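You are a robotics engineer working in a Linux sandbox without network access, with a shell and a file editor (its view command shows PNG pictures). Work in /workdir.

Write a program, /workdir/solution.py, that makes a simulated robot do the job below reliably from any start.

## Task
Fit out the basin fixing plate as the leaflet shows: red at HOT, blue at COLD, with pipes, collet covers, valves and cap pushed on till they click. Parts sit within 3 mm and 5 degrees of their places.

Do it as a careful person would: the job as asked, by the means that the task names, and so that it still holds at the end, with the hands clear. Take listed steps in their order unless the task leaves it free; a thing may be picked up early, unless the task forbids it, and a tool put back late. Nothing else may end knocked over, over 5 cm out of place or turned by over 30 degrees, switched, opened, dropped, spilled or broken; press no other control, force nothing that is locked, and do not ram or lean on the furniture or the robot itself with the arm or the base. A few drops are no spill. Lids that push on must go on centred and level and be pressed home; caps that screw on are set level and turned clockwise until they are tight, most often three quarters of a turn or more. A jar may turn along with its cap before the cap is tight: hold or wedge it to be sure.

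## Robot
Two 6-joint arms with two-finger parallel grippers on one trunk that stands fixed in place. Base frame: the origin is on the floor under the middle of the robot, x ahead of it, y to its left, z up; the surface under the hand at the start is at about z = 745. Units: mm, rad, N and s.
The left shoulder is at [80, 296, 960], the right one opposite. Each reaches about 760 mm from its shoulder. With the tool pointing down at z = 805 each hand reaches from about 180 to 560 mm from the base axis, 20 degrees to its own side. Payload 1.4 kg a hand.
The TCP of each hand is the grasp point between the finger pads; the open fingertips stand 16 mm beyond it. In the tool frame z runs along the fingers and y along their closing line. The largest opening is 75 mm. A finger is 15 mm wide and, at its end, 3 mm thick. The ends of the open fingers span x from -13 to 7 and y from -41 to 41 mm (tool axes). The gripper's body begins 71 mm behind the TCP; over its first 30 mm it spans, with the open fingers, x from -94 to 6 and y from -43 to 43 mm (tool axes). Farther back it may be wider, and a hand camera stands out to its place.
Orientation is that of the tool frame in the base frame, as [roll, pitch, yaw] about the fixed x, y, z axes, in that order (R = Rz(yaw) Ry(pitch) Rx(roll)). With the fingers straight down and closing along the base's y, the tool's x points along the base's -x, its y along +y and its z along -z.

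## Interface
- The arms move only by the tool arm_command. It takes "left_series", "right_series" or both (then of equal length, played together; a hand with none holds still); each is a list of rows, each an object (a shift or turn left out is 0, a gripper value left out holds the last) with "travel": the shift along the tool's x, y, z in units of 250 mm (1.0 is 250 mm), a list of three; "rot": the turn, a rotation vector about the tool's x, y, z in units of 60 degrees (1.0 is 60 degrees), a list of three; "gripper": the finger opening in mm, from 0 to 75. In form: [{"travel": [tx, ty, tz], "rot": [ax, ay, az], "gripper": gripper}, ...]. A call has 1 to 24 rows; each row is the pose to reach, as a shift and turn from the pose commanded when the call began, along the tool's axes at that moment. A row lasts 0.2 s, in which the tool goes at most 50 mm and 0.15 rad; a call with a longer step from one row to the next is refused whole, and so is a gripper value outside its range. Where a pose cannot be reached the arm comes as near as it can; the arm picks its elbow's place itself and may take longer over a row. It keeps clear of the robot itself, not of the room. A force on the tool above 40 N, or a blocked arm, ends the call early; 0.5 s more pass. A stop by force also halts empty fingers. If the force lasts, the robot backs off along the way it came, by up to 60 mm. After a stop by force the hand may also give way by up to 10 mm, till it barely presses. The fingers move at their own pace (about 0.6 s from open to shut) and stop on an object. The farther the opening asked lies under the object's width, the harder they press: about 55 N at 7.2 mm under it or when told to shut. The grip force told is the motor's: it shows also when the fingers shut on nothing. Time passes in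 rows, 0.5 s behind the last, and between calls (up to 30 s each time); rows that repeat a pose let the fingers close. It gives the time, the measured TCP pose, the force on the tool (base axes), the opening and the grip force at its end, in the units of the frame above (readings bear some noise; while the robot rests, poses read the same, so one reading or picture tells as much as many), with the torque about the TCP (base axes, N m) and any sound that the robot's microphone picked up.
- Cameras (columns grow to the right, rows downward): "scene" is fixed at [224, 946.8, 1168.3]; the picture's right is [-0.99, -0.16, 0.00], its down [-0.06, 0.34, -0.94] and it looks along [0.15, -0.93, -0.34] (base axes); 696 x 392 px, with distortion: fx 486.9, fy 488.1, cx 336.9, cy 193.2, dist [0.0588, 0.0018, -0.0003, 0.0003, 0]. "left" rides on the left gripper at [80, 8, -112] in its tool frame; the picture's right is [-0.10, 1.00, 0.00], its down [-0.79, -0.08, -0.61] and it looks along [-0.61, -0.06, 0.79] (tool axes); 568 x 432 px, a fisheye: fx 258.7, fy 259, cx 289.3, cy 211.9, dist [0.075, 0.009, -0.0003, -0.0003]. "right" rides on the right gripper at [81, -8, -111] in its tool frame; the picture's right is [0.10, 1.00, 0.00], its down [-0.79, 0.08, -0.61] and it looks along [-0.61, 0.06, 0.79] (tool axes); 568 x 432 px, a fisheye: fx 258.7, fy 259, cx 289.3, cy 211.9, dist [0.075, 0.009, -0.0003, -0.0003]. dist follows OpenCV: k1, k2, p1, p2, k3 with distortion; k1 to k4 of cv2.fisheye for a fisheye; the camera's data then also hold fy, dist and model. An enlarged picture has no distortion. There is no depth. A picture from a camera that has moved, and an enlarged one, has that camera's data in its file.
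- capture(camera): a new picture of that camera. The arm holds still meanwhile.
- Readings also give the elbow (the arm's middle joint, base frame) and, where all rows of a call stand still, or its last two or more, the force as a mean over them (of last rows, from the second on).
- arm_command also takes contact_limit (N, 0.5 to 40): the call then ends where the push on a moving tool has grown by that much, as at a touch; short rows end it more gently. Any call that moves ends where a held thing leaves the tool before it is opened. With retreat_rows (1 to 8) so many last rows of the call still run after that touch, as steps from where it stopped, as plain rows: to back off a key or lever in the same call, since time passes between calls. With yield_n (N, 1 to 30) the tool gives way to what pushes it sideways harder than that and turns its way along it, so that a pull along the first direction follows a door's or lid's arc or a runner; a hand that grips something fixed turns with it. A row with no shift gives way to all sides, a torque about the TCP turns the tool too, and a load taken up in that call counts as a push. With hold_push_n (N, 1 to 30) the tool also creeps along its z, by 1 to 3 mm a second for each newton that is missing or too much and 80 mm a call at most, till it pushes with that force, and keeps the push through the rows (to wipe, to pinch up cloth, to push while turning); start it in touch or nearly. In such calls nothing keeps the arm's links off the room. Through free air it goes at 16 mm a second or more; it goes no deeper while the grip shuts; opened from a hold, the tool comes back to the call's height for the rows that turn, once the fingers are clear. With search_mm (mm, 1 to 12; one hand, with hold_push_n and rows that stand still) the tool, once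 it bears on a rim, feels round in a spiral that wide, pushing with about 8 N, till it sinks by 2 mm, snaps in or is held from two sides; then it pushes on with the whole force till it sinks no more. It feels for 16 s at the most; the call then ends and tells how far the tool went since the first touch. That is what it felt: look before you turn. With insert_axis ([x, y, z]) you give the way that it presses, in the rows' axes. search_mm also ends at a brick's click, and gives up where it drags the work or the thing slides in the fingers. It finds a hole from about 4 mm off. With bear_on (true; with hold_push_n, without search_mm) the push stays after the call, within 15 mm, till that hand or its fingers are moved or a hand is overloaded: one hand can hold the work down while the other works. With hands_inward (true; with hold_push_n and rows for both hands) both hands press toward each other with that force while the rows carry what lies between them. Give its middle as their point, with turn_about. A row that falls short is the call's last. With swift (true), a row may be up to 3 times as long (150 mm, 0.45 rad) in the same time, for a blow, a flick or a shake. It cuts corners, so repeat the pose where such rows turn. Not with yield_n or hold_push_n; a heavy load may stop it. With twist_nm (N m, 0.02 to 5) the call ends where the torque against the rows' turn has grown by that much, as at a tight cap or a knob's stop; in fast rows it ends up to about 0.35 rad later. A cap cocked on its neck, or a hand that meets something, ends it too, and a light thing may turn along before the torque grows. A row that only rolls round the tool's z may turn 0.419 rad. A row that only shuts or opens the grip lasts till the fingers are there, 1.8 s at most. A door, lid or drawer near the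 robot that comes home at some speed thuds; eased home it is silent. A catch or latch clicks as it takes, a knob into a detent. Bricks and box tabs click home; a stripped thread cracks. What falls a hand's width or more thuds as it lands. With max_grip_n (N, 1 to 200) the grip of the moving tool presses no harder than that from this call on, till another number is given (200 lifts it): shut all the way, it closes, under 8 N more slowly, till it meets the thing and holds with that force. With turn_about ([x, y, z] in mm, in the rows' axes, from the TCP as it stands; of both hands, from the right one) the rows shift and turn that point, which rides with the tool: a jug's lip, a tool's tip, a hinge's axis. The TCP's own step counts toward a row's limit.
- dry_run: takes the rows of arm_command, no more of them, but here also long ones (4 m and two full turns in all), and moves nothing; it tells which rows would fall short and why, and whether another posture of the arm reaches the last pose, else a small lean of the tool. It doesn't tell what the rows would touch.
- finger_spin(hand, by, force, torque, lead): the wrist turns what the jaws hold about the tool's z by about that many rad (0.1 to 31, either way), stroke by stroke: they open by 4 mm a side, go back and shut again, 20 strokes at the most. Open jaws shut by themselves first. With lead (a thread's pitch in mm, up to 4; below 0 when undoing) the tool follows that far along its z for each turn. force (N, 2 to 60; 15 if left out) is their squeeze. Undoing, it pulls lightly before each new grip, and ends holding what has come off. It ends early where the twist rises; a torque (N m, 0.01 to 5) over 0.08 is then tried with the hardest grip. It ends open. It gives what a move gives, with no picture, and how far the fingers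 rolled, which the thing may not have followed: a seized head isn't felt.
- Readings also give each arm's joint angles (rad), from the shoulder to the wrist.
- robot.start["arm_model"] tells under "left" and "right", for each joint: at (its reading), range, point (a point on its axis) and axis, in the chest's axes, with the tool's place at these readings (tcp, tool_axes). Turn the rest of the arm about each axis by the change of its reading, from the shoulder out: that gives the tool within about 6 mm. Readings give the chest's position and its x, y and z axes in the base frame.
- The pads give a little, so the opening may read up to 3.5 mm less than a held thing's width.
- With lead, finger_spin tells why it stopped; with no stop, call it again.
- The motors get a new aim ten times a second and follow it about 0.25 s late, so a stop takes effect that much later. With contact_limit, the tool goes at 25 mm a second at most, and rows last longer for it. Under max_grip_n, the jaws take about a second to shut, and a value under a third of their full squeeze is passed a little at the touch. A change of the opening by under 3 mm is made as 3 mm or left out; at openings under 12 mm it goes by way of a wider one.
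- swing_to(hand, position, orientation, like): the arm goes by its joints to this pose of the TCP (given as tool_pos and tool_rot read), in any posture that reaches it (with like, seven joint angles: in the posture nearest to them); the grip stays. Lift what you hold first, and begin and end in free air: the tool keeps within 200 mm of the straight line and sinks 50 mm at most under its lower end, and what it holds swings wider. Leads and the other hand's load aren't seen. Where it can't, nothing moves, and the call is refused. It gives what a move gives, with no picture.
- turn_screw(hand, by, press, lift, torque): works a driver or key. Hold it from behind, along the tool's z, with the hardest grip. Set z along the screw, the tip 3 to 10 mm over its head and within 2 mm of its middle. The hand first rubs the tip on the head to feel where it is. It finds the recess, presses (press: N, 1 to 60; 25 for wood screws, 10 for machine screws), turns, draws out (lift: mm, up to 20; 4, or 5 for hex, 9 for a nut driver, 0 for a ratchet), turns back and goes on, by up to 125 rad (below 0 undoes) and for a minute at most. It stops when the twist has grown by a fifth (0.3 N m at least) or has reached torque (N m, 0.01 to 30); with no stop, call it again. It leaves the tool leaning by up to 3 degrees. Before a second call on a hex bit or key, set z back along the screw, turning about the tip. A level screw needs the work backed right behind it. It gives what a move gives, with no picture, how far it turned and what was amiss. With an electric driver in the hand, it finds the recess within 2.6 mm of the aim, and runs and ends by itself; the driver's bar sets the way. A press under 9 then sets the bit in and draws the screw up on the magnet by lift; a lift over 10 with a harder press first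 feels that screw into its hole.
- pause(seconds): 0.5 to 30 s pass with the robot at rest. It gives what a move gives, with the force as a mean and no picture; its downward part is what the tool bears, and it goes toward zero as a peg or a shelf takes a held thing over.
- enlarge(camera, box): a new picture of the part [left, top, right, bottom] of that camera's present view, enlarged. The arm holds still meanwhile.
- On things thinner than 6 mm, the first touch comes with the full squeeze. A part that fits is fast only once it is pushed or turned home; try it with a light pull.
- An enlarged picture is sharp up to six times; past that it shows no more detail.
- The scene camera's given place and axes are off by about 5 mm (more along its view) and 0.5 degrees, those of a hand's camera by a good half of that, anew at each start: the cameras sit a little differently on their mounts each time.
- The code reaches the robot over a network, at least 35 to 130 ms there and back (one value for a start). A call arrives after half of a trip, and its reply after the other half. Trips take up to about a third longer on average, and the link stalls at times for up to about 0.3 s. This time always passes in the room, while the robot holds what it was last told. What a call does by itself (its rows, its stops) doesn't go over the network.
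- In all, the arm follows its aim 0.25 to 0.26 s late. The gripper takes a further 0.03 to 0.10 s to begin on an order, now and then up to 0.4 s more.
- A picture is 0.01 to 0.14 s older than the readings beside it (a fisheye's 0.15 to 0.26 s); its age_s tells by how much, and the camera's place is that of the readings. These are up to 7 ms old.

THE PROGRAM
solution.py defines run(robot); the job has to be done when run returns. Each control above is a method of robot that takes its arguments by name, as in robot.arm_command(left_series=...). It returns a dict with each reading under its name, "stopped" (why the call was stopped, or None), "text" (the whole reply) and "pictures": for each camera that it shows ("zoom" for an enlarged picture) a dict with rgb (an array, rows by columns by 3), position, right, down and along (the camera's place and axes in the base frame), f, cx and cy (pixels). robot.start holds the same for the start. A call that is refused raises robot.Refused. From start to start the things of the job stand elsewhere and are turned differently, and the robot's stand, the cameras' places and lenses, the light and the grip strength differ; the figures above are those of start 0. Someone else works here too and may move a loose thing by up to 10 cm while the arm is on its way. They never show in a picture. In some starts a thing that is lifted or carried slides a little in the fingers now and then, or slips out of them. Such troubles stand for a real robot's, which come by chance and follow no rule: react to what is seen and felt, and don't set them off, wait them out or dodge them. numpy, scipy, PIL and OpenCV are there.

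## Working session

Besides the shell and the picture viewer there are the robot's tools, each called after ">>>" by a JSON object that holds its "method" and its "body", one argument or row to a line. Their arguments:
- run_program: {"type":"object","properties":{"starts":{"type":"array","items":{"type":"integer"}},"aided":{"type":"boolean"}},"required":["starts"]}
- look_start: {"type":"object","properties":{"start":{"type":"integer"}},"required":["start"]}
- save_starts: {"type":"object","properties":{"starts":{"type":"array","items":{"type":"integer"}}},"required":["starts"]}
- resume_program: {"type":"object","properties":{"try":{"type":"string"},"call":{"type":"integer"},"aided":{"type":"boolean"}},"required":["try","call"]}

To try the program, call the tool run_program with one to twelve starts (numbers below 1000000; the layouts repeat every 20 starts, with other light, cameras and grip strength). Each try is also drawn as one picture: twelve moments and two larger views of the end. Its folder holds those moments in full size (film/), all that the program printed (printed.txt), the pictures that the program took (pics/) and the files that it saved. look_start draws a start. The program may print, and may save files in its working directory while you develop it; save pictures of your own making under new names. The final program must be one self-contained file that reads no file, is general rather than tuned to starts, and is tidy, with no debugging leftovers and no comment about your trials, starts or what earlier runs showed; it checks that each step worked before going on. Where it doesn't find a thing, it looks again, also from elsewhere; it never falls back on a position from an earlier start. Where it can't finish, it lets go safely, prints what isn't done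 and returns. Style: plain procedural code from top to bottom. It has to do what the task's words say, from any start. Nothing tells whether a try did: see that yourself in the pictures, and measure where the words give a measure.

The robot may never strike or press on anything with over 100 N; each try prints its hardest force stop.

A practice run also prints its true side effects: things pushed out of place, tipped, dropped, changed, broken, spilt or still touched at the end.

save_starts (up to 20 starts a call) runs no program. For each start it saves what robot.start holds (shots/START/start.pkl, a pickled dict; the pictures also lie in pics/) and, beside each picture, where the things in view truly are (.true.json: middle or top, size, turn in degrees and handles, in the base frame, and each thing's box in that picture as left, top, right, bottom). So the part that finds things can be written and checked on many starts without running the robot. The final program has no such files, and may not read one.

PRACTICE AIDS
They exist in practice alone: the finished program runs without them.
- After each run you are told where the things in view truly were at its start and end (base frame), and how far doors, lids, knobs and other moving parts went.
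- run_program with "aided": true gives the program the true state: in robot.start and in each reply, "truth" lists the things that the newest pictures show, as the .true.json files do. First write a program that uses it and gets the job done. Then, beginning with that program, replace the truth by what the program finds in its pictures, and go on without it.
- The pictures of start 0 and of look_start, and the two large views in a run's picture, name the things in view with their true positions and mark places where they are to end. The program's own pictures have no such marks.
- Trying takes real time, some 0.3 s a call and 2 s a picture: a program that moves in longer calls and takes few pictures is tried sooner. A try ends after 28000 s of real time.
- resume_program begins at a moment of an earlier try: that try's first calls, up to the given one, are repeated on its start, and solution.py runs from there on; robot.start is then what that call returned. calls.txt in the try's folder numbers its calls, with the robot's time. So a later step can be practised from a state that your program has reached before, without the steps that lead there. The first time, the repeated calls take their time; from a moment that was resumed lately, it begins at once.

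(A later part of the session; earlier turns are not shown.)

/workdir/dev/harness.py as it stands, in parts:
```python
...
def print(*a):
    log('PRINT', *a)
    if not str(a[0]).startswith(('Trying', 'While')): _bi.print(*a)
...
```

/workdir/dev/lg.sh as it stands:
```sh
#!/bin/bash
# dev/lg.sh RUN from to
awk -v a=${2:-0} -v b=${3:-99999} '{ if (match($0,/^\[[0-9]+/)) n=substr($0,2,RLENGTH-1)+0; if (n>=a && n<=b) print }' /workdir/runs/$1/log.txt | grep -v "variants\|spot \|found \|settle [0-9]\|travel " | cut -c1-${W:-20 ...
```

```bash
cd /workdir && sed -n 1665,2160p solution.py
```

```text
# ---------------------------------------------------------------- looking at parts

def look_closely(robot, hand, point, radius):
    """Enlarged pictures from the hand and, across its view, from the scene camera and the other hand unless that is parked."""
    cameras = [hand] + ["scene"] * int(WORLD["scene"]["sure"]) + [OTHER[hand]] * (not is_parked(OTHER[hand]))
    return [snap(robot, camera, point, radius) for camera in cameras]


def look_at_plate(robot, hand, point, radius, part, T):
    """Pictures of a part at the plate, in the frame of the arm's readings, and the move from the work frame to that one."""
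    views, patch = look_closely(robot, hand, point, radius), PART["patch"]
    body, at = (patch["body"], patch["pose"]) if patch["fitted"] and part is not patch else (PLATE, WORLD["plate"])
    others = [thing for thing in things(part) if thing[0] is not body] + [(part["body"], T)]
    hold = near_pose(body, at, (0.15, 0.15, 0.15), (1, 1, 0.7))
    fits = [fit_pose(body, at, [view], others, (2, 1.4, 1, 0.7, 0.5, 0.35, 0.3), hold) for view in views]
    shifts = [new @ inverse(at) if found > 0.25 else np.eye(4) for new, found in fits]
    return [dict(view, T=shifts[0] @ inverse(shift) @ view["T"]) for view, shift in zip(views, shifts)], shifts[0]


def refit(part, views):
    """A part's pose in close views, sought from several starts round where it was seen, and the share of its edges found."""
    body, T, others = part["body"], part["pose"], things(part)
    lean, height = (1, 0.3) if T[2, 2] > 1 - 1e-9 else (8, 3)

    def best_fit(starts):
        fits = [fit_pose(body, start, views, others, (3, 2, 1.4, 1, 0.7), near_rest(part, start, (lean, lean, 15), (8, 8, height)), 200)[0]
                for start in starts]
        return max(fits, key=lambda fit: edge_evidence(views, body, fit, others))

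    around = [shifted(T, (x, y, 0)) for x in range(-16, 17, 4) for y in range(-16, 17, 4)]
    T = best_fit([T] + sorted(around, key=lambda start: edge_evidence(views[:1], body, start, [], 1.5))[-3:])
    if part["kind"] in RINGS and (lean > 1 or fit_pose(body, T, views, others, (0.4,))[1] < 0.5):
        lean, height, middle = 8, 3, apply(T, body["middle"])
        level = nudged(T, np.r_[spin_of(aligned(T[:3, 2], Z)), 0, 0, 0], middle)
        T = best_fit([T, level] + [nudged(level, np.r_[turn(Z, yaw)[:3, 0] * tilt, 0, 0, 0], middle)
                                   for tilt in (0.35, 0.7) for yaw in range(0, 360, 45)])
    return best_variant(part, T, views, others, (lean, lean, 10), (5, 5, height))


def confirm(robot, hand, part):
    """Takes a close look at a part; tells whether it still lies about where it was seen, and notes just where."""
    body, point = part["body"], apply(part["pose"], part["body"]["middle"])
    views = [snap(robot, hand, point, body["radius"] + 22)]
    T, found = refit(part, views)
    colours = colour_match(views, body, T)[0]
    seen_anew = any(np.linalg.norm(point - place) < 8 for place in part["missed"])
    if found < 0.3 or colours < 0.25 and not (seen_anew and found > 0.5):
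        part["missed"].append(point)
        return False
    if part["kind"] not in ("valve", "patch"):
        T = pose(T[:3, 3], aligned(part["pose"][:3, 2], T[:3, 2]) @ part["pose"][:3, :3])
    part["pose"] = laid_flat(part, T)
    return True


def outward(hand, point):
    return heading(point - apply(WORLD["base"], (60, 300 * SIDE[hand], 0)))


def is_free(hand, q):
    return ease(q) > 0.1 and room(hand, q, 75, in_the_way(hand)) > 24


def viewpoints(hand, point):
    """Postures from which the hand's camera shows a point from well above and from different sides."""
    result = []
    for swing in (0, 45, -45):
        tools = [pose(point + 60 * Z, tool_axes(outward(hand, point) + swing, tilt)) @ pose((-25, 0, -80)) for tilt in (-10, 10, 30, 50)]
        result += [q for q in (motor_angles(hand, T) for T in tools) if is_free(hand, q)][:1]
    return result


def watch(robot, hand):
    """Brings the other hand to where its camera shows most of the part in this one, and of what lies below that."""
    other, body, T = OTHER[hand], ARM[hand]["part"]["body"], held_pose(hand)
    middle, corners = apply(T, body["middle"]), apply(T, skin(body, 15))
    points, arm = np.vstack([corners, corners - 100 * Z]), arm_shapes(hand, ARM[hand]["q"])

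    def shown(at):
        view = dict(ARM[other]["lens"], T=at @ ARM[other]["mount"])
        return (in_picture(view, project(view, points)) & ~hidden(points, view["T"][:3, 3], arm + fingers(at, 75))).mean()

    tools = [pose(middle, tool_axes(outward(other, middle) + swing, tilt)) @ pose((out, 0, -170))
             for tilt in (20, 30, 40, 50) for swing in (0, 20, -20, 40, -40, 60, -60) for out in (10, 50)]
    tools = [at for at in tools if is_free(other, motor_angles(other, at))]
    if tools:
        travel(robot, other, max(tools, key=shown), grip=75)


def search(robot, part):
    """Finds a part anew: first round where it last was, then with both hands all over the bench."""
    lose_sight_of(part)
    views, near = [], None if part["last"] is None else apply(part["last"], part["body"]["middle"]) * (1, 1, 0.3)
    hands = sorted(SIDE, key=lambda hand: 0 if near is None else -SIDE[hand] * apply(inverse(WORLD["base"]), near)[1])
    rounds = [] if near is None else [(hands[0], viewpoints(hands[0], near))]
    rounds += [(hand, look_postures(hand, shift)[first::2]) for first, shift in ((0, (0, 0, 40)), (1, (-20, 0, 40))) for hand in hands]
    for hand, postures in rounds:
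        park(robot, OTHER[hand])
        for q in postures:
            if room(hand, q, 75, in_the_way(hand)) > 20:
                travel(robot, hand, q, grip=75)
                views.append(snap(robot, hand))
        if views:
            spot_all([part], views)
        if part["pose"] is not None:
            return
    raise Trouble(f"the {part['name']} was not found")


def find_in_hand(hand, views):
    """Notes how the part lies in the fingers now; it may have slid."""
    arm, at = ARM[hand], tool(hand)
    body, T, flat = arm["part"]["body"], at @ arm["held"], arm["part"]["kind"] == "patch"
    axes = at[:3, :3] if flat else np.c_[np.cross(at[:3, 1], T[:3, 2]), at[:3, 1], T[:3, 2]]

    def fit(start):
        hold = near_pose(body, start, (2.5, 6, 2.5) if flat else (1, 6, 6), (4, 2 if flat else 0.7, 4), axes)
        return fit_pose(body, start, views, things(), (3, 2, 1.4, 1, 0.7, 0.5, 0.35, 0.3), hold)

    swings, downs = (range(-12, 13, 4), range(-4, 17, 4)) if flat else (range(-40, 41, 8), range(-8, 5, 4))
    slides = [nudged(T, np.r_[np.radians(swing) * axes[:, 1], axes @ (out, 0, down)], apply(at, TIP * Z))
              for swing in swings for out in range(-8, 9, 4) for down in downs]
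    fits = [fit(start) for start in [T] + sorted(slides, key=lambda start: edge_evidence(views, body, start, [], 1.2))[-2:]]
    new, found = max(fits, key=lambda fit: fit[1] - 0.002 * sum(apart(fit[0], T)))
    if found < 0.25:
        raise Trouble(f"the {arm['part']['name']} is not as expected in the fingers")
    arm["held"] = inverse(at) @ new


def look_in_hand(robot, hand):
    body = ARM[hand]["part"]["body"]
    find_in_hand(hand, look_closely(robot, hand, apply(held_pose(hand), body["middle"]), body["radius"] + 15))


def find_seat(part, goal, views, shift, carried):
    """The seat as these views show it, by the pipe that the part goes on or else by the plate."""
    below = [other for other in PART.values() if other["kind"] in ("pipe", "waste") and other["fitted"]
             and other["seat"][1, 3] == part["seat"][1, 3] and part["kind"] != "patch"]
    body, T, lean = (below[0]["body"], below[0]["pose"], 0.5) if below else (PLATE, WORLD["plate"], 0.15)
    others = [(other, shift @ at) for other, at in things() if other is not body] + [carried]
    hold = near_pose(body, shift @ T, (lean, lean, 0.15), (1, 1, 0.7))
    new, found = fit_pose(body, shift @ T, views, others, (1.4, 1, 0.7, 0.5, 0.35, 0.3), hold)
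    if not below:
        return new @ inverse(T) @ goal
    return pose(apply(new, (goal[2, 3] - FLOOR) * Z), aligned(goal[:3, 2], new[:3, 2]) @ goal[:3, :3])


def is_home(robot, hand, part):
    """Looks where a part has come to lie, if need be from more sides, and tells whether that is its seat."""
    body, start, seat = part["body"], laid_flat(part, part["pose"]), seat_of(part)
    point, views = apply(start, body["middle"]), []
    for q in [None] + viewpoints(hand, point):
        if q is not None:
            travel(robot, hand, q)
        more, shift = look_at_plate(robot, hand, point, max(body["radius"] + 15, 55), part, start)
        views += [dict(view, T=inverse(shift) @ view["T"], hand=[(b, inverse(shift) @ at) for b, at in view["hand"]]) for view in more]
        hold = near_pose(body, start, (2, 2, 5), (1.5, 1.5, 3))
        T, found = fit_pose(body, start, views, things(part), (3, 2, 1.4, 1, 0.7, 0.5, 0.35, 0.3), hold)
        local = inverse(seat) @ T
        twist = (heading(local[:3, 0]) + 90) % 180 - 90 if part["kind"] == "patch" else heading(local[:3, 0])
        seated = np.linalg.norm(apply(T - seat, body["middle"] * Z)) < 2.5 and angle(local[:3, 2], Z) < 4
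        if found > 0.25 and seated and (abs(twist) < 4 or part["kind"] not in ("valve", "patch")):
            part["pose"] = seat @ pose((0, 0, 0) if part["kind"] in CLICKING else (*local[:2, 3], 0)) @ turn(Z, twist)
            return True
    part["pose"] = laid_flat(part, T)
    if found <= 0.25:
        lose_sight_of(part)
    return False


# ---------------------------------------------------------------- handling parts

HOVER = 12.0
TRIALS = [(0, 0), (0, 0), (0, 0), (1.2, 0), (-1.2, 0), (0, 1.2), (0, -1.2), (0, 0)]


def park(robot, hand):
    if not is_parked(hand):
        travel(robot, hand, ARM[hand]["parked"])


def shut_on(robot, hand, part):
    """Shuts the fingers; tells whether they then stand as wide as the part is."""
    send(robot, hand, [ARM[hand]["aim"]], grip=0, max_grip_n=PATCH_SQUEEZE if part["kind"] == "patch" else 200)
    return -5 < ARM[hand]["opening"] - WIDTH[part["kind"]] < 2.5


def as_gripped(part, held):
    """A part's pose in the tool's axes once the fingers have drawn it between their faces."""
    axis = held[:3, 2]
    wanted = np.sign(axis[1]) * Y if part["kind"] == "patch" else unit(axis * (1, 0, 1))
    held = nudged(held, np.r_[spin_of(aligned(axis, wanted)), 0, 0, 0], TIP * Z)
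    return shifted(held, -apply(held, 6 * Z)[1] * Y)


def take(robot, hand, part, grasp):
    """Grips a part. Returns False, with the hand empty, if the part lies otherwise than was planned for."""
    arm, planned = ARM[hand], reach_pose(part, part["pose"], grasp)
    park(robot, OTHER[hand])
    travel(robot, hand, planned @ pose(-STAND_OFF * Z), grip=opening_for(part, True))
    if not confirm(robot, hand, part):
        lose_sight_of(part)
        return False
    target = reach_pose(part, part["pose"], grasp)
    if max(apart(planned, target)) > 15 or grip_room(hand, part, part["pose"], grasp, True, things(part)) < -1.75 * LEEWAY:
        return False
    tips = apply(target, TIP * Z)
    glide(robot, hand, target @ pose(-16 * Z))
    settle(robot, hand, target @ pose(-16 * Z), tips - 16 * target[:3, 2], 2.5, 2.5, 3, tries=3)
    glide(robot, hand, shifted(target, 0.7 * Z), pace=4)
    settle(robot, hand, target, tips, 1.3, 0.8, 2, tries=6)
    held = inverse(tool(hand)) @ part["pose"]
    if np.linalg.norm(apply(tool(hand), TIP * Z) - tips) > 4.5:
        let_go(robot, hand, opening_for(part, True))
        raise Trouble(f"the fingers do not get round the {part['name']}")
    if is_low_patch(part, part["pose"]):
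        glide(robot, hand, tipped(part["pose"], grasp, 1) @ grasp, pace=3, free=False)
        held = inverse(grasp)
    if not shut_on(robot, hand, part):
        let_go(robot, hand, opening_for(part, True))
        raise Trouble(f"the fingers missed the {part['name']}")
    arm.update(part=part, held=as_gripped(part, held), load=WEIGHT[part["kind"]])
    lose_sight_of(part)
    return True


def let_go(robot, hand, opening):
    """Opens the fingers and draws them back; a part that they held is taken to stay where it is."""
    arm = ARM[hand]
    if arm["part"]:
        arm["part"]["pose"] = held_pose(hand)
    arm.update(part=None, held=None, load=0.0)
    send(robot, hand, [arm["aim"]], grip=opening)
    glide(robot, hand, tool(hand) @ pose(-STAND_OFF * Z), pace=6, free=False)
    regain_aim(robot, hand)


def lift(robot, hand):
    glide(robot, hand, shifted(tool(hand), rise_for(ARM[hand]["part"], held_pose(hand)) * Z), pace=6, free=False)


def carry_over(robot, hand, goal):
    """Brings the part in the hand above its goal."""
    travel(robot, hand, shifted(goal, rise_for(ARM[hand]["part"], goal) * Z) @ inverse(ARM[hand]["held"]))


def hand_over(robot, hand, grasp):
    """The other hand takes the patch from this one."""
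    giver, other = ARM[hand], OTHER[hand]
    part = giver["part"]
    watch(robot, hand)
    look_in_hand(robot, hand)
    target = held_pose(hand) @ grasp
    travel(robot, other, target @ pose(-STAND_OFF * Z), grip=50)
    glide(robot, other, target, pace=5)
    settle(robot, other, target, target[:3, 3], 2, 2, 1.5, tries=5)
    held = inverse(tool(other)) @ held_pose(hand)
    gripped = shut_on(robot, other, part)
    if not gripped:
        let_go(robot, other, 50)
        raise Trouble("the second hand missed the patch")
    ARM[other].update(part=part, held=as_gripped(part, held), load=giver["load"])
    giver.update(part=None, held=None, load=0.0)
    follow(robot, other, [posture(other)], free=False)
    follow(robot, hand, [posture(hand)], grip=50, free=False)
    let_go(robot, hand, 50)
    park(robot, hand)


def set_down(robot, hand, goal):
    """Puts the part in the hand down on the board or the bench."""
    arm = ARM[hand]
    part = arm["part"]
    middle = apply(goal, part["body"]["middle"])
    above = shifted(goal, 4 * Z) @ inverse(arm["held"])
    glide(robot, hand, above, pace=6)
    settle(robot, hand, above, middle + 4 * Z, 4, 1.5, 1, tries=5)
    for _ in range(3):
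        gap = lowest(part["body"], held_pose(hand)) - lowest(part["body"], goal)
        if gap > 0.3:
            glide(robot, hand, shifted(tool(hand), -(gap + 1) * Z), pace=2, free=False)
    let_go(robot, hand, opening_for(part, True))
    part["pose"] = shifted(goal, (apply(part["pose"], part["body"]["middle"]) - middle) * (1, 1, 0))


def press(robot, hand, forces, depth=-np.inf):
    """Pushes the part in the hand straight down with each force (N) in turn, till it clicks or sinks to a depth; then eases off."""
    arm, clicks = ARM[hand], heard(*CLICKS)
    middle = arm["trail"].mean(0)
    easy = arm["q"] + middle
    for force in forces:
        aim = chain(hand, easy + give(hand, posture(hand), -force * Z, arm["held"][:3, 3]))[1]
        done = send(robot, hand, [between(arm["aim"], aim, share) for share in (0.33, 0.66, 1, 1, 1, 1)])
        if heard(*CLICKS) > clicks or held_pose(hand)[2, 3] < depth or not done:
            break
    send(robot, hand, [between(arm["aim"], chain(hand, arm["q"] + middle)[1], share) for share in (0.33, 0.66, 1, 1, 1)])
    check_grip(hand)


def is_over(robot, hand, mouth, point):
    """Looks whether the foot of the part in the hand is in line with a mouth, however it has swung in the fingers."""
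    arm = ARM[hand]
    part, held = arm["part"], arm["held"]
    find_in_hand(hand, look_at_plate(robot, hand, point, max(part["body"]["radius"] + 15, 55), part, held_pose(hand))[0])
    off = held_pose(hand)[:3, 3] - mouth
    if np.hypot(*off[:2]) > 3.5 or off[2] > -3.5:
        return False
    arm["held"] = held
    return True


def thread(robot, hand, goal, entry, hover):
    """Starts the part in the hand into or over what it meets with its foot at that height; returns its seat as seen."""
    arm = ARM[hand]
    part, up = arm["part"], entry - goal[2, 3]
    body, degrees = part["body"], 0.5 if part["kind"] == "patch" else 2.0
    for trial, offset in enumerate(TRIALS):
        above = goal @ pose((up + hover) * Z)
        glide(robot, hand, above @ inverse(arm["held"]), pace=5, free=not trial)
        settle(robot, hand, above @ inverse(arm["held"]), above[:3, 3], 2, 2, degrees, tries=4)
        point = apply(goal, (up + body["middle"][2]) * Z)
        if (part["kind"] == "patch" or trial > 1) and is_parked(OTHER[hand]):
            watch(robot, hand)
        views, shift = look_at_plate(robot, hand, point, max(body["radius"] + 15, 55), part, held_pose(hand))
        find_in_hand(hand, views)
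        if angle(held_pose(hand)[:3, 2], goal[:3, 2]) > 6:
            if grip_room(hand, part, goal, inverse(arm["held"]), False, things()) < -1.75 * LEEWAY:
                raise Trouble(f"the {part['name']} has swung too far in the fingers")
            continue
        seat = find_seat(part, goal, views, shift, (body, held_pose(hand)))
        mouth = apply(seat, up * Z)
        stroke = motion_matrix(hand, posture(hand), mouth)[3:, 1]
        start = mouth + 3.5 * stroke / stroke[2] + (*offset, 0)
        settle(robot, hand, pose(start, seat[:3, :3]) @ inverse(arm["held"]), start, 0.55, 1.5, degrees)
        if angle(held_pose(hand)[:3, 2], seat[:3, 2]) > 5:
            raise Trouble(f"the {part['name']} cannot be held upright over its seat")
        step = (held_pose(hand)[2, 3] - mouth[2] + 8) / -stroke[2] * np.eye(6)[1]
        follow(robot, hand, [posture(hand) + step * share for share in np.linspace(0.2, 1, 5)], free=False)
        if held_pose(hand)[2, 3] > mouth[2] - 5:
            press(robot, hand, [3, 6, 9], mouth[2] - 5.5)
        went = held_pose(hand)[:3, 3] - mouth
        if went[2] < -5 and (np.hypot(*went[:2]) < 3.5 or is_over(robot, hand, mouth, point)):
            return seat
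        glide(robot, hand, shifted(tool(hand), (hover - went[2]) * Z), pace=4, free=False)
    raise Trouble(f"the {part['name']} does not go on")


def slide_down(robot, hand, seat):
    """Lowers the part in the hand by short steps, so that it is not wedged where it catches; returns its height over the seat."""
    arm, stalls = ARM[hand], 0
    slack = 3.5 if arm["part"]["kind"] in CLICKING else 1

    def height():
        return held_pose(hand)[2, 3] - seat[2, 3]

    while stalls < 4:
        aim = height() - 17 if height() > 24 else -1
        glide(robot, hand, seat @ pose(aim * Z) @ inverse(arm["held"]), pace=4, free=False)
        if height() < slack:
            break
        if aim < 0 or height() > aim + 7:
            stalls += 1
            press(robot, hand, [6])
    return height()


def push_home(robot, hand, seat):
    """Slides the part in the hand down to its seat, presses it home and lets go."""
    part, clicks, pops = ARM[hand]["part"], heard(*CLICKS), heard("pop")
    park(robot, OTHER[hand])
    if slide_down(robot, hand, seat) < 24 and part["kind"] in CLICKING and heard(*CLICKS) == clicks:
        press(robot, hand, [10, 16, 22, 28, 34])
    let_go(robot, hand, opening_for(part, False))
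    part["clicked"] = (part["clicked"] or heard(*CLICKS) > clicks) and heard("pop") == pops


# ---------------------------------------------------------------- the job

def put_aside(robot, hand, avoid=NOWHERE):
    """Sets the part in the hand down on a free spot; on its seat's axis it just lets go."""
    part = ARM[hand]["part"]
    if on_its_axis(part, held_pose(hand)):
        return let_go(robot, hand, opening_for(part, False))
    goal = plan_lay_down(hand, avoid)
    carry_over(robot, hand, goal)
    set_down(robot, hand, goal)


def move_aside(robot, part, hand, grasp, avoid):
    """Takes a part as it lies and puts it on a free spot, away from the points to avoid."""
    if take(robot, hand, part, grasp):
        lift(robot, hand)
        look_in_hand(robot, hand)
        put_aside(robot, hand, avoid)
    search(robot, part)


def make_room(robot, part):
    """Where no grip leads to a part's seat, moves that part or else a loose one that is in the hand's way.

    If neither can be done, the next try makes do with smaller margins round the hand.
    """
    grip = plan_pick_up(part, things(part)) if part["kind"] != "patch" else None
    if grip:
        return move_aside(robot, part, *grip, part["pose"][None, :3, 3])
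    loose = [other for other in PART.values()
             if other is not part and other["kind"] != "patch" and not other["fitted"] and other["pose"] is not None]
    grip = plan_leg(part, things(part, *loose)) or plan_pick_up(part, things(part, *loose))
    if grip:
        hand, grasp = grip[:2]
        at = reach_pose(part, part["pose"], grasp)
        way = np.vstack([apply(at @ pose(-back * Z), PALM_SKIN[hand]) for back in (-70, 0, STAND_OFF)])
        spares = [grip_room(hand, part, part["pose"], grasp, True, [(other["body"], other["pose"])]) for other in loose]
        for other in [loose[k] for k in np.argsort(spares) if spares[k] < 0]:
            grip = plan_pick_up(other, things(other))
            if grip:
                return move_aside(robot, other, *grip, way[way[:, 2] < 90])
    part["margin_cut"] = min(part["margin_cut"] + 1, 3)
    raise Trouble(f"no grip was found for the {part['name']}")


def advance(robot, part):
    """Takes a part one leg of its way to its seat."""
    if part["pose"] is None:
        search(robot, part)
    leg = plan_leg(part, things(part))
    if leg is None:
        return make_room(robot, part)
    hand, grasp, goal, *onward = leg
    started = on_its_axis(part, part["pose"])
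    if not take(robot, hand, part, grasp):
        return
    if started:
        now = held_pose(hand)
        seat = goal if part["kind"] in ("valve", "patch") else pose(goal[:3, 3], aligned(now[:3, 2], Z) @ now[:3, :3])
    else:
        lift(robot, hand)
        if onward:
            travel(robot, hand, goal @ inverse(ARM[hand]["held"]))
            hand_over(robot, hand, onward[0])
            hand, goal = OTHER[hand], onward[1]
        carry_over(robot, hand, goal)
        if not on_its_axis(part, goal):
            look_in_hand(robot, hand)
            return set_down(robot, hand, goal)
        seat = thread(robot, hand, goal, part["entry"], HOVER)
        if part["kind"] == "patch":
            seat = thread(robot, hand, goal, PIN_TOP, 5)
    push_home(robot, hand, seat)
    part["fitted"] = is_home(robot, hand, part) and (part["clicked"] or part["kind"] not in CLICKING)


def recover(robot):
    """After a trouble, empties the hands and parks them."""
    for hand, arm in sorted(ARM.items(), key=lambda item: item[1]["part"] is not None):
        for _ in range(3):
            try:
                if arm["part"]:
                    put_aside(robot, hand)
                park(robot, hand)
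                break
            except Trouble as trouble:
                print(f"While clearing the {hand} hand: {trouble}.")
                send(robot, hand, [shifted(arm["aim"], 25 * Z)] * 3)


def fit(robot, part):
    for _ in range(16):
        if part["fitted"] or part["broken"] or any(arm["part"] for arm in ARM.values()):
            break
        try:
            advance(robot, part)
        except Trouble as trouble:
            print(f"Trying again: {trouble}.")
            part["mishaps"] += [tool(hand) for hand in SIDE if not is_parked(hand)]
            recover(robot)
            lose_sight_of(part)
    if not part["fitted"]:
        raise Trouble(f"the {part['name']} could not be fitted")


def run(robot):
    wake(robot)
    list_parts()
    try:
        survey(robot)
        for part in PART.values():
            fit(robot, part)
    except Trouble as trouble:
        print(f"Stopped: {trouble}.")
    recover(robot)
    missing = [part["name"] for part in PART.values() if not part["fitted"]]
    print("Not fitted: " + ", ".join(missing) + "." if missing else "All parts are fitted.")
```

```bash
cd /workdir && cat > dev/unused.py <<'EOF'
import ast,re,collections
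src=open('/workdir/solution.py').read();tree=ast.parse(src)
loads=collections.Counter(n.id for n in ast.walk(tree) if isinstance(n,ast.Name) and isinstance(n.ctx,ast.Load))
top=set()
for n in tree.body:
    names=[n.name] if isinstance(n,(ast.FunctionDef,ast.ClassDef)) else [a.asname or a.name for a in n.names] if isinstance(n,(ast.Import,ast.ImportFrom)) else [m.id for t in getattr(n,'targets',[]) for m in ast.walk(t) if isinstance(m,ast.Name)]
    for name in names:
        top.add(name)
        if not loads[name]: print('unused top',name)
for f in ast.walk(tree):
    if isinstance(f,ast.FunctionDef):
        st={n.id for n in ast.walk(f) if isinstance(n,ast.Name) and isinstance(n.ctx,ast.Store)}|{a.arg for a in f.args.args}
        ld={n.id for n in ast.walk(f) if isinstance(n,ast.Name) and isinstance(n.ctx,ast.Load)}
        inner={g.name for g in ast.walk(f) if isinstance(g,ast.FunctionDef) and g is not f}
        if st-ld-{'_'}: print('unused local',f.name,st-ld-{'_'})
        if (st|inner)&top: print('shadows',f.name,(st|inner)&top)
keys={k.arg for n in ast.walk(tree) if isinstance(n,ast.Call) and (getattr(n.func,'id','')=='dict' or getattr(n.func,'attr','')=='update') for k in n.keywords if k.arg}
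for k in keys:
    if '"%s"'%k not in src: print('unread key',k)
print('longest',sorted((len(l),i+1) for i,l in enumerate(src.splitlines()))[-12:], sum(len(l)>130 for l in src.splitlines()), sum(len(l)>120 for l in src.splitlines()))
EOF
python3 dev/unused.py; grep -n '#D ' dev/src/*.py | cut -c1-200; cat dev/ed.py; grep -i patch truth_all.txt | head -22
```

```text
unused top run
shadows hidden {'things'}
shadows clearance {'things'}
shadows joint_error {'outward'}
shadows features {'spot'}
shadows tracks {'likeness'}
shadows adjust_bundle {'give'}
shadows fit_arms {'fit'}
shadows find_plate {'guesses'}
shadows refit_plate {'things'}
shadows footing {'solid'}
shadows guesses {'room'}
shadows spot {'fit'}
unused local survey {'misfit'}
shadows find_in_hand {'fit'}
unused local find_seat {'found'}
shadows worth {'fit'}
unread key torque
unread key force
longest [(135, 1560), (135, 1643), (135, 1760), (135, 1820), (136, 1272), (137, 1152), (137, 1212), (137, 1732), (138, 1591), (139, 1690), (140, 1307), (141, 1509)] 26 85
dev/src/50_arm.py:20:#D TRACE = []
dev/src/50_arm.py:179:        #D log('   regained', hand, (joints_for(hand, arm['aim']) - arm['q']) * 1000)
dev/src/50_arm.py:218:    #D before = arm["q"], lag
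dev/src/50_arm.py:220:    #D TRACE.append(dict(n=_ST['n'], hand=hand, start=before[0], lag0=before[1], want=path[-1] - start, way=way, q=arm["q"], aim=joints_for(hand, aims[-1]), miss=path[-1] - postu
dev/src/50_arm.py:252:        #D log('      settle', attempt, miss / weight * np.repeat([57.3, 1], 3))
dev/src/60_find.py:74:        #D log('plate', score, found, T[:3, 3], np.degrees(spin_of(T[:3, :3])))
dev/src/60_find.py:103:    #D log('board', board[:3, 3], np.degrees(spin_of(board[:3, :3])), 'plate', WORLD['plate'][:3, 3], np.degrees(spin_of(WORLD['plate'][:3, :3])))
dev/src/65_parts.py:145:    #D log('   variants', [(round(float(worth(f[0])), 1), round(float(f[1]), 2)) for f in fits])
dev/src/65_parts.py:170:    #D log('spot', part['name'], [(round(float(f), 2), round(float(c), 2), apply(T, body['middle']).round().astype(int).tolist(), round(angle(T[:3, 2], Z))) for f, c, T, _ in s
dev/src/65_parts.py:183:    #D log('spot on axis', part['name'], found, colour_match(near, body, T)[0], show(T), heading(T[:3, 0]))
dev/src/65_parts.py:197:        #D log('  found', part['name'], score)
dev/src/70_survey.py:36:    #D log('scene', [round(float(f[1]), 2) for f in fits], axes.T @ (T[:3, 3] - plate[:3, 3]), np.degrees(spin_of(T[:3, :3])) * 10); jpg('scene', view, [(PLATE, T)])
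dev/src/70_survey.py:52:        #D log('misfit', misfit)
dev/src/75_plan.py:62:    #D log('   travel', hand, (a, b), most, np.array(ends))
dev/src/75_plan.py:215:    #D log('pick up', part['name'], best and (hands[best[0]], options[best[1]][:3, 3], options[best[1]][:3, 2] * 10, grip_room(hands[best[0]], part, T, options[best[1]], True, o
dev/src/75_plan.py:243:    #D log('lay down', part['name'], show(places[best[0]][0]), places[best[0]][1], spare(*best))
dev/src/75_plan.py:294:            #D log('plan', part['name'], to_go[0], [(list(SIDE)[h], round(lean[g] * np.sign(options[g, 2, 0] * -1 + 1e-9)), 'seat' if goals[b] else (places[place[b]][0][:3, 3].r
dev/src/75_plan.py:328:                #D log('handover plan', _, hand, options[first][:3, 3], options[first][:3, 2], options[second][:3, 3], options[second][:3, 2], show(T), heading(T[:3, 0]))
dev/src/80_skills.py:19:    #D log('  anchor', *[x for (new, found), shift in zip(fits, shifts) for x in (found, apply(shift, point) - point)])
dev/src/80_skills.py:47:    #D dump('confirm_%d' % _ST['n'], dict(views=views, name=part['name'], pose=part['pose']))
dev/src/80_skills.py:50:    #D log('  confirm', part['name'], found, colours, show(T), 'moved', np.array(apart(T, part['pose']))); jpgs('confirm', views, [(body, T)])
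dev/src/80_skills.py:92:        #D log('  watch', len(tools), shown(max(tools, key=shown)), angle(max(tools, key=shown)[:3, 2], -Z), heading(max(tools, key=shown)[:3, 2]))
dev/src/80_skills.py:110:            #D dump('search_%d' % _ST['n'], dict(views=views, name=part['name'])); save_state('search')
dev/src/80_skills.py:132:    #D log('  in hand', [round(float(f[1]), 2) for f in fits], 'shift', axes.T @ (new[:3, 3] - T[:3, 3]), 'turn', axes.T @ np.degrees(spin_of(new[:3, :3] @ T[:3, :3].T)))
dev/src/80_skills.py:136:    #D jpgs('inhand', views, [(body, new)])
dev/src/80_skills.py:152:    #D log('  seat', found, show(new), 'moved', new[:3, 3] - (shift @ T)[:3, 3]); jpgs('hover', views, [(body, new), carried])
dev/src/80_skills.py:171:        #D log('  home?', part['name'], found, show(local), 'twist', twist); jpgs('home', views[-2:], [(body, T)] + things(part)[:1] + things(part)[4 + len(WORLD['leaflet']):]
dev/src/80_skills.py:224:    #D log('  at grasp', (inverse(target) @ tool(hand) @ pose(TIP * Z))[:3, 3] - TIP * Z, apart(target, tool(hand))[1], arm['force'])
dev/src/80_skills.py:232:        #D log('  bad grip', arm['opening'])
dev/src/80_skills.py:237:    #D status('gripped', hand)
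dev/src/80_skills.py:254:    #D status('lifted', hand)
dev/src/80_skills.py:274:    #D log('  second grip', ARM[other]['opening'], (inverse(target) @ tool(other))[:3, 3], ARM[other]['force'])
dev/src/80_skills.py:283:    #D status('handed', other)
dev/src/80_skills.py:299:    #D status('set down', hand)
dev/src/80_skills.py:312:        #D status('press %d' % force, hand)
dev/src/80_skills.py:316:    #D status('eased', hand)
dev/src/80_skills.py:326:    #D log('  over?', off)
dev/src/80_skills.py:356:        #D log('  settled', held_pose(hand)[:3, 3] - start, angle(held_pose(hand)[:3, 2], Z))
dev/src/80_skills.py:361:        #D log('  stroke', trial, held_pose(hand)[:3, 3] - mouth); status('stroke', hand)
dev/src/80_skills.py:382:        #D status('down', hand)
dev/src/90_job.py:72:        #D save_state('over ' + part['name'])
dev/src/90_job.py:99:            #D save_state(part['name'])
dev/src/90_job.py:117:            #D log('====', part['name'], part['fitted'])
def sub(f,a,b,n=1):
    import glob
    f=glob.glob('/workdir/dev/src/%s*.py'%f)[0] if not f.endswith('.py') else f
    s=open(f).read(); assert s.count(a)>=1,(f,a); open(f,'w').write(s.replace(a,b) if n==0 else s.replace(a,b,n))
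def cut(f,a,b,new):
    "replaces from the start of a up to (not including) b"
    import glob
    f=glob.glob('/workdir/dev/src/%s*.py'%f)[0]; s=open(f).read(); i=s.index(a); j=s.index(b,i+1) if b else len(s); open(f,'w').write(s[:i]+new+s[j:])
moisture board patch   [590.0, 360.0, 779.0] [260.0, 90.0, 12.0] -90.0 0 slr 
moisture board patch   [590.0, 360.0, 779.0] [260.0, 90.0, 12.0] -90.0 0 slr 
moisture board patch   [640.0, 310.0, 779.0] [260.0, 90.0, 12.0] -90.0 0 slr 
moisture board patch   [590.0, 260.0, 779.0] [260.0, 90.0, 12.0] -90.0 0 slr 
moisture board patch   [640.0, 310.0, 779.0] [260.0, 90.0, 12.0] -90.0 0 slr 
moisture board patch   [640.0, 260.0, 779.0] [260.0, 90.0, 12.0] -90.0 0 slr 
moisture board patch   [640.0, 310.0, 779.0] [260.0, 90.0, 12.0] -90.0 0 slr 
moisture board patch   [590.0, 310.0, 779.0] [260.0, 90.0, 12.0] -90.0 0 slr 
moisture board patch   [590.0, 410.0, 779.0] [260.0, 90.0, 12.0] -90.0 0 slr 
moisture board patch   [590.0, 260.0, 779.0] [260.0, 90.0, 12.0] -90.0 0 slr 
moisture board patch   [590.0, 260.0, 779.0] [260.0, 90.0, 12.0] -90.0 0 slr 
moisture board patch   [590.0, 260.0, 779.0] [260.0, 90.0, 12.0] -90.0 0 slr 
moisture board patch   [590.0, 310.0, 779.0] [260.0, 90.0, 12.0] -90.0 0 slr 
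moisture board patch   [640.0, 410.0, 779.0] [260.0, 90.0, 12.0] -90.0 0 slr 
moisture board patch   [590.0, 360.0, 779.0] [260.0, 90.0, 12.0] -90.0 0 slr 
moisture board patch   [590.0, 260.0, 779.0] [260.0, 90.0, 12.0] -90.0 0 slr 
moisture board patch   [590.0, 410.0, 779.0] [260.0, 90.0, 12.0] -90.0 0 slr 
moisture board patch   [640.0, 260.0, 779.0] [260.0, 90.0, 12.0] -90.0 0 slr 
moisture board patch   [590.0, 410.0, 779.0] [260.0, 90.0, 12.0] -90.0 0 slr 
moisture board patch   [640.0, 410.0, 779.0] [260.0, 90.0, 12.0] -90.0 0 slr 
```

```bash
cd /workdir && W=170 dev/lg.sh 026_start90 460 492; echo; W=170 dev/lg.sh 026_start108 400 432
```

```text
[460 1094s]    press 16 [ -3.2  71.  100.1   0.9  -0.2] F [ 1.6 -0.6 14.5] lag [  3.6  94.   47.4 115.4 -30.6  -0.2] w 32.9
[461 1096s]    >> arm_command {} ['heard: snap']
[461 1096s]    press 22 [-4.1 71.5 96.9  1.3 -0.4] F [-1.4  1.8 19.1] lag [  2.9 126.9  67.4 155.  -43.2  -1.4] w 32.9
[462 1098s]    eased [ -1.   70.  102.3   0.4  -0.1] F [-1.3  0.9  1.8] lag [ 4.2  7.4  2.   6.4 -7.5 -2.2] w 32.9
[466 1102s]   anchor 0.43 [1.  1.5 0.8] 0.53 [0.  0.2 0.1]
[466 1102s]   home? red valve 0.64 [-0.8 -0.6  0.5 -0.3  0.1] twist 0.04
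[466 1102s] ==== red valve True
[466 1102s] plan blue valve 8.35 [('right', -38, 'seat')] spots 652 rounds 0
[471 1118s]   confirm blue valve 0.58 0.88 [   3.1 -347.    12.8  -48.7  -29.7] moved [1.3 2.2]
[473 1123s]   at grasp [-0.4  1.4 -0.3] 0.21 [-5.2  2.7  1.4]
[474 1125s]    gripped [   2.8 -346.3   12.8  -48.8  -29.5] F [-3.1  1.1  1.8] lag [  6.1  22.6 -18.  -12.7  11.    8.1] w 33.2
[475 1128s]    >> arm_command {} ['stopped in row 12 (right hand): the held thing left the tool; the commanded pose is now the measured one']
[475 1128s] PRINT Trying again: the blue valve slipped out of the fingers.
[476 1129s]    regained right [ 1.8  3.  -5.7  0.9 -1.7  1.3]
[487 1154s] plan blue valve 9.53 [('right', -30, 'seat')] spots 652 rounds 0
[490 1167s]   confirm blue valve 0.58 0.88 [ -12.  -347.    12.8  -42.8  -37.5] moved [1.6 1.6]

[400 998s]   stroke 0 [ 0.1 -0.8 -6.9]
[400 998s]    stroke [ -0.3  -0.5 106.3   1.1   1.7] F [-4.4 -3.7  0.6] lag [-3.1 28.5 -7.3 -1.3  4.  -3.3] w 54.8
[401 1000s]    down [-0.1  0.4 77.8  0.6  0.6] F [ 8.7  9.9 -0.2] lag [ -2.8 -47.6  40.3 -34.7 -16.1   5.1] w 54.8
[402 1002s]    down [ 0.5  0.8 76.5 -0.3 -0.2] F [6.9 8.7 2.8] lag [ -2.7 -15.   18.3 -23.5 -16.1  -5.9] w 54.8
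[406 1006s]   anchor 0.3 [-0.3 -0.   0.2] 0.46 [-0.2 -0.   0.1]
[406 1006s]   home? collar 0.62 [-0.3  0.8  0.6 -0.3 -0. ] twist 29.96
[406 1006s] ==== collar True
[406 1006s] plan red valve 7.85 [('left', 68, ([-44, 321, 0], 0)), ('left', 23, 'seat')] spots 552 rounds 1
[411 1028s]   confirm red valve 0.65 0.87 [-138.2  274.3   12.9   10.4  -56.1] moved [0.5 3. ]
[413 1033s]   at grasp [-0.4  0.5  0.4] 0.31 [ 0.1 -1.7  2.5]
[414 1034s]    gripped [-137.5  274.7   13.1   10.5  -56.1] F [ 1.3 -1.3  3.4] lag [ -3.7  11.6  20.1 -11.3  12.1  -6.4] w 32.4
[415 1036s]    >> arm_command {} ['stopped in row 6 (left hand): the held thing left the tool; the commanded pose is now the measured one']
[415 1036s] PRINT Trying again: the red valve slipped out of the fingers.
[416 1037s]    regained left [ 0.4 -4.8  4.9 -1.9  0.9 -0.6]
[425 1061s] plan red valve 8.14 [('left', 68, ([-44, 321, 0], 0)), ('left', 23, 'seat')] spots 552 rounds 1
[427 1073s]   confirm red valve 0.6 0.83 [-137.2  271.3   12.8   11.4  -55.8] moved [2.3 1.1]
[429 1078s]   at grasp [-0.2 -1.2 -0.2] 0.28 [-5.5 -0.4  1.5]
[430 1080s]    gripped [-137.9  272.4   12.5   11.5  -55.7] F [-2.6 -0.7  0.2] lag [ -4.7  14.6  -8.3 -13.    8.4  -7.9] w 32.9
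[431 1082s]    lifted [-138.1  272.3   53.7   11.5  -55.7] F [-0.2 -0.5 -5.1] lag [ -4.  -25.  -17.    3.1   8.6  -7.1] w 32.9
```

```bash
cd /workdir && ls dev/*.py | tr '\n' ' '; echo; ls runs/026_start75 | grep -v jpg | tr '\n' ' '; echo; cat dev/p6.py; echo ------; ls -t dev/p*.py | head -3; cat dev/harness.py | head -80
```

```text
dev/ba.py dev/ba2.py dev/ba3.py dev/base.py dev/build.py dev/c1.py dev/c2.py dev/c3.py dev/c4.py dev/c4a.py dev/c5.py dev/c6.py dev/c7.py dev/c8.py dev/c9.py dev/d1.py dev/d2.py dev/d3.py dev/d4.py dev/d5.py dev/d6.py dev/data.py dev/dims1.py dev/dims2.py dev/dims3.py dev/ed.py dev/harness.py dev/kin.py dev/kin0.py dev/lib.py dev/mock.py dev/mont.py dev/ortho.py dev/p1.py dev/p2.py dev/p3.py dev/p4.py dev/p5.py dev/p6.py dev/p7.py dev/p8.py dev/p9.py dev/s1.py dev/sm.py dev/st1.py dev/st2.py dev/st3.py dev/t1.py dev/t_all.py dev/t_cal.py dev/t_settle.py dev/t_survey.py dev/tr.py dev/unused.py dev/vf.py dev/vm.py dev/x1.py dev/x2.py dev/x3.py dev/x4.py dev/x_common.py 
calls.txt confirm_113.pkl confirm_145.pkl confirm_165.pkl confirm_194.pkl confirm_224.pkl confirm_285.pkl confirm_313.pkl confirm_341.pkl confirm_371.pkl confirm_389.pkl confirm_423.pkl confirm_449.pkl confirm_51.pkl confirm_88.pkl film film.png log.txt pics printed.txt solution.py state_blue_collet_cover_140.pkl state_blue_collet_cover_159.pkl state_blue_pipe_83.pkl state_blue_valve_419.pkl state_cap_446.pkl state_cold_rose_307.pkl state_collar_337.pkl state_end_476.pkl state_hot_rose_281.pkl state_over_blue_collet_cover_170.pkl state_over_blue_pipe_94.pkl state_over_blue_valve_429.pkl state_over_cap_456.pkl state_over_cold_rose_319.pkl state_over_collar_348.pkl state_over_hot_rose_293.pkl state_over_patch_252.pkl state_over_red_collet_cover_122.pkl state_over_red_pipe_58.pkl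 state_over_red_valve_398.pkl state_over_waste_pipe_202.pkl state_patch_219.pkl state_red_collet_cover_109.pkl state_red_pipe_49.pkl state_red_valve_367.pkl state_red_valve_386.pkl state_waste_pipe_191.pkl trace.pkl 
# python3 dev/p6.py state.pkl "part" : plan once
import sys; a=sys.argv[1:]; sys.argv=sys.argv[:1]
exec(open('/workdir/dev/p3.py').read())
import time
log=lambda *a:_bi.print(*a)
get(a[0],a[1]); t=time.time(); r=plan_leg(PART[a[1]],things(PART[a[1]])); print(r and r[1][:3,3].round(),time.time()-t)
------
dev/p9.py
dev/p8.py
dev/p7.py


# ================= DEV HARNESS (not in the final program) =================
import pickle as _pk, time as _tm, builtins as _bi, traceback as _tb
np.set_printoptions(precision=1, suppress=True, linewidth=220)
_LOG = open('log.txt', 'w')
_ST = dict(n=0, t=0.0, t0=_tm.time(), wait=0.0, robot=None)
def log(*a):
    _bi.print('[%d %.0fs]' % (_ST['n'], _ST['t']), *[round(float(x), 2) if isinstance(x, (float, np.floating)) else x for x in a], file=_LOG); _LOG.flush()
def print(*a):
    log('PRINT', *a)
    if not str(a[0]).startswith(('Trying', 'While')): _bi.print(*a)
def _slim(o):
    if isinstance(o, dict):
        if 'lab' in o: return {k: (v if k != 'rgb' else cv2.imencode('.jpg', v, [1, 97])[1]) for k, v in o.items() if k not in ('lab', 'hand', 'tints')}
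        return {k: _slim(v) for k, v in o.items()}
    if isinstance(o, (list, tuple)): return type(o)(_slim(v) for v in o)
    return o
def dump(name, o):
    _pk.dump(_slim(o), open(name + '.pkl', 'wb'))
class _Robot:
    def __init__(s, r): s._r = r; s.start = r.start; s.Refused = r.Refused
    def __getattr__(s, n):
        f = getattr(s._r, n)
        def g(**kw):
            t = _tm.time(); r = f(**kw); _ST['wait'] += _tm.time() - t; _ST['n'] += 1; _ST['t'] = r.get('time_s', _ST['t'])
            if 'truth' in r: _ST['truth'] = r['truth']
            ex = [l for l in r['text'].split('\n') if not l.startswith(('left_', 'right_', 'chest', 'time_s', 'left joints allow', 'right joints allow', 'taken')) and 'an f, cx' not in l and 'stops so far' not in l]
            if ex or r.get('stopped'): log('   >>', n, {k: v for k, v in kw.items() if 'series' not in k}, [l[:150] for l in ex])
            return r
        return g
def save_state(name):
    dump('state_%s_%d' % (name.replace(' ', '_'), _ST['n']), dict(ARM={h: dict(a, part=a['part'] and a['part']['name']) for h, a in ARM.items()}, WORLD=WORLD, PART={k: {x: y for x, y in p.items() if x not in ('body', 'seat', 'entry', 'skin')} for k, p in PART.items()}, n=_ST['n'])); dump('trace', TRACE)
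def load_state(S=None):
    import base64, zlib
    S = S or _pk.loads(zlib.decompress(base64.b64decode(STATE)))
    ARM.update(S['ARM']); WORLD.update(S['WORLD']); list_parts(); _ST['n'] = S['n']
    for k, p in S['PART'].items(): PART[k].update(p)
    for p in PART.values():
        if p['pose'] is not None and not p['fitted']: p['pose'] = laid_flat(p, p['pose'])
    for a in ARM.values(): a['part'] = a['part'] and PART[a['part']]; a.setdefault('parked', PARKINGS[0]); WORLD.setdefault('heard', [])
def true_place(name):
    return [t for t in _ST.get('truth', []) if name in t['name']]
def run(robot):
    _ST['robot'] = _Robot(robot)
    try: dev_run(_ST['robot'])
    except Exception: print(_tb.format_exc()[-700:])
    dump('trace', TRACE)
    log('real %.0f s, waiting %.0f s' % (_tm.time() - _ST['t0'], _ST['wait']))
def jpg(name, view, things):
    im = np.ascontiguousarray(view['rgb'][..., ::-1])
    for k, (b, T) in enumerate(things):
        i = visible_edges(view, b, T, [t for j, t in enumerate(things) if j != k], most=3000)
        if len(i):
            for u, v in project(view, apply(T, b['points'][i])): im[int(round(v)), int(round(u))] = (0, 255, 0)
    cv2.imwrite('v%04d_%s.jpg' % (_ST['n'], name.replace(' ', '_')), im)
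def show(T): return np.r_[T[:3, 3], np.degrees(T[:2, 2])]
def status(tag, hand):
    a = ARM[hand]; log('  ', tag, show(tool(hand) @ a['held']), 'F', a['force'], 'lag', (joints_for(hand, a['aim']) - a['q']) * 1000, 'w', a['opening'])
def jpgs(name, views, things_):
    for v in views: jpg(name + '_' + v['camera'], v, things_)
```

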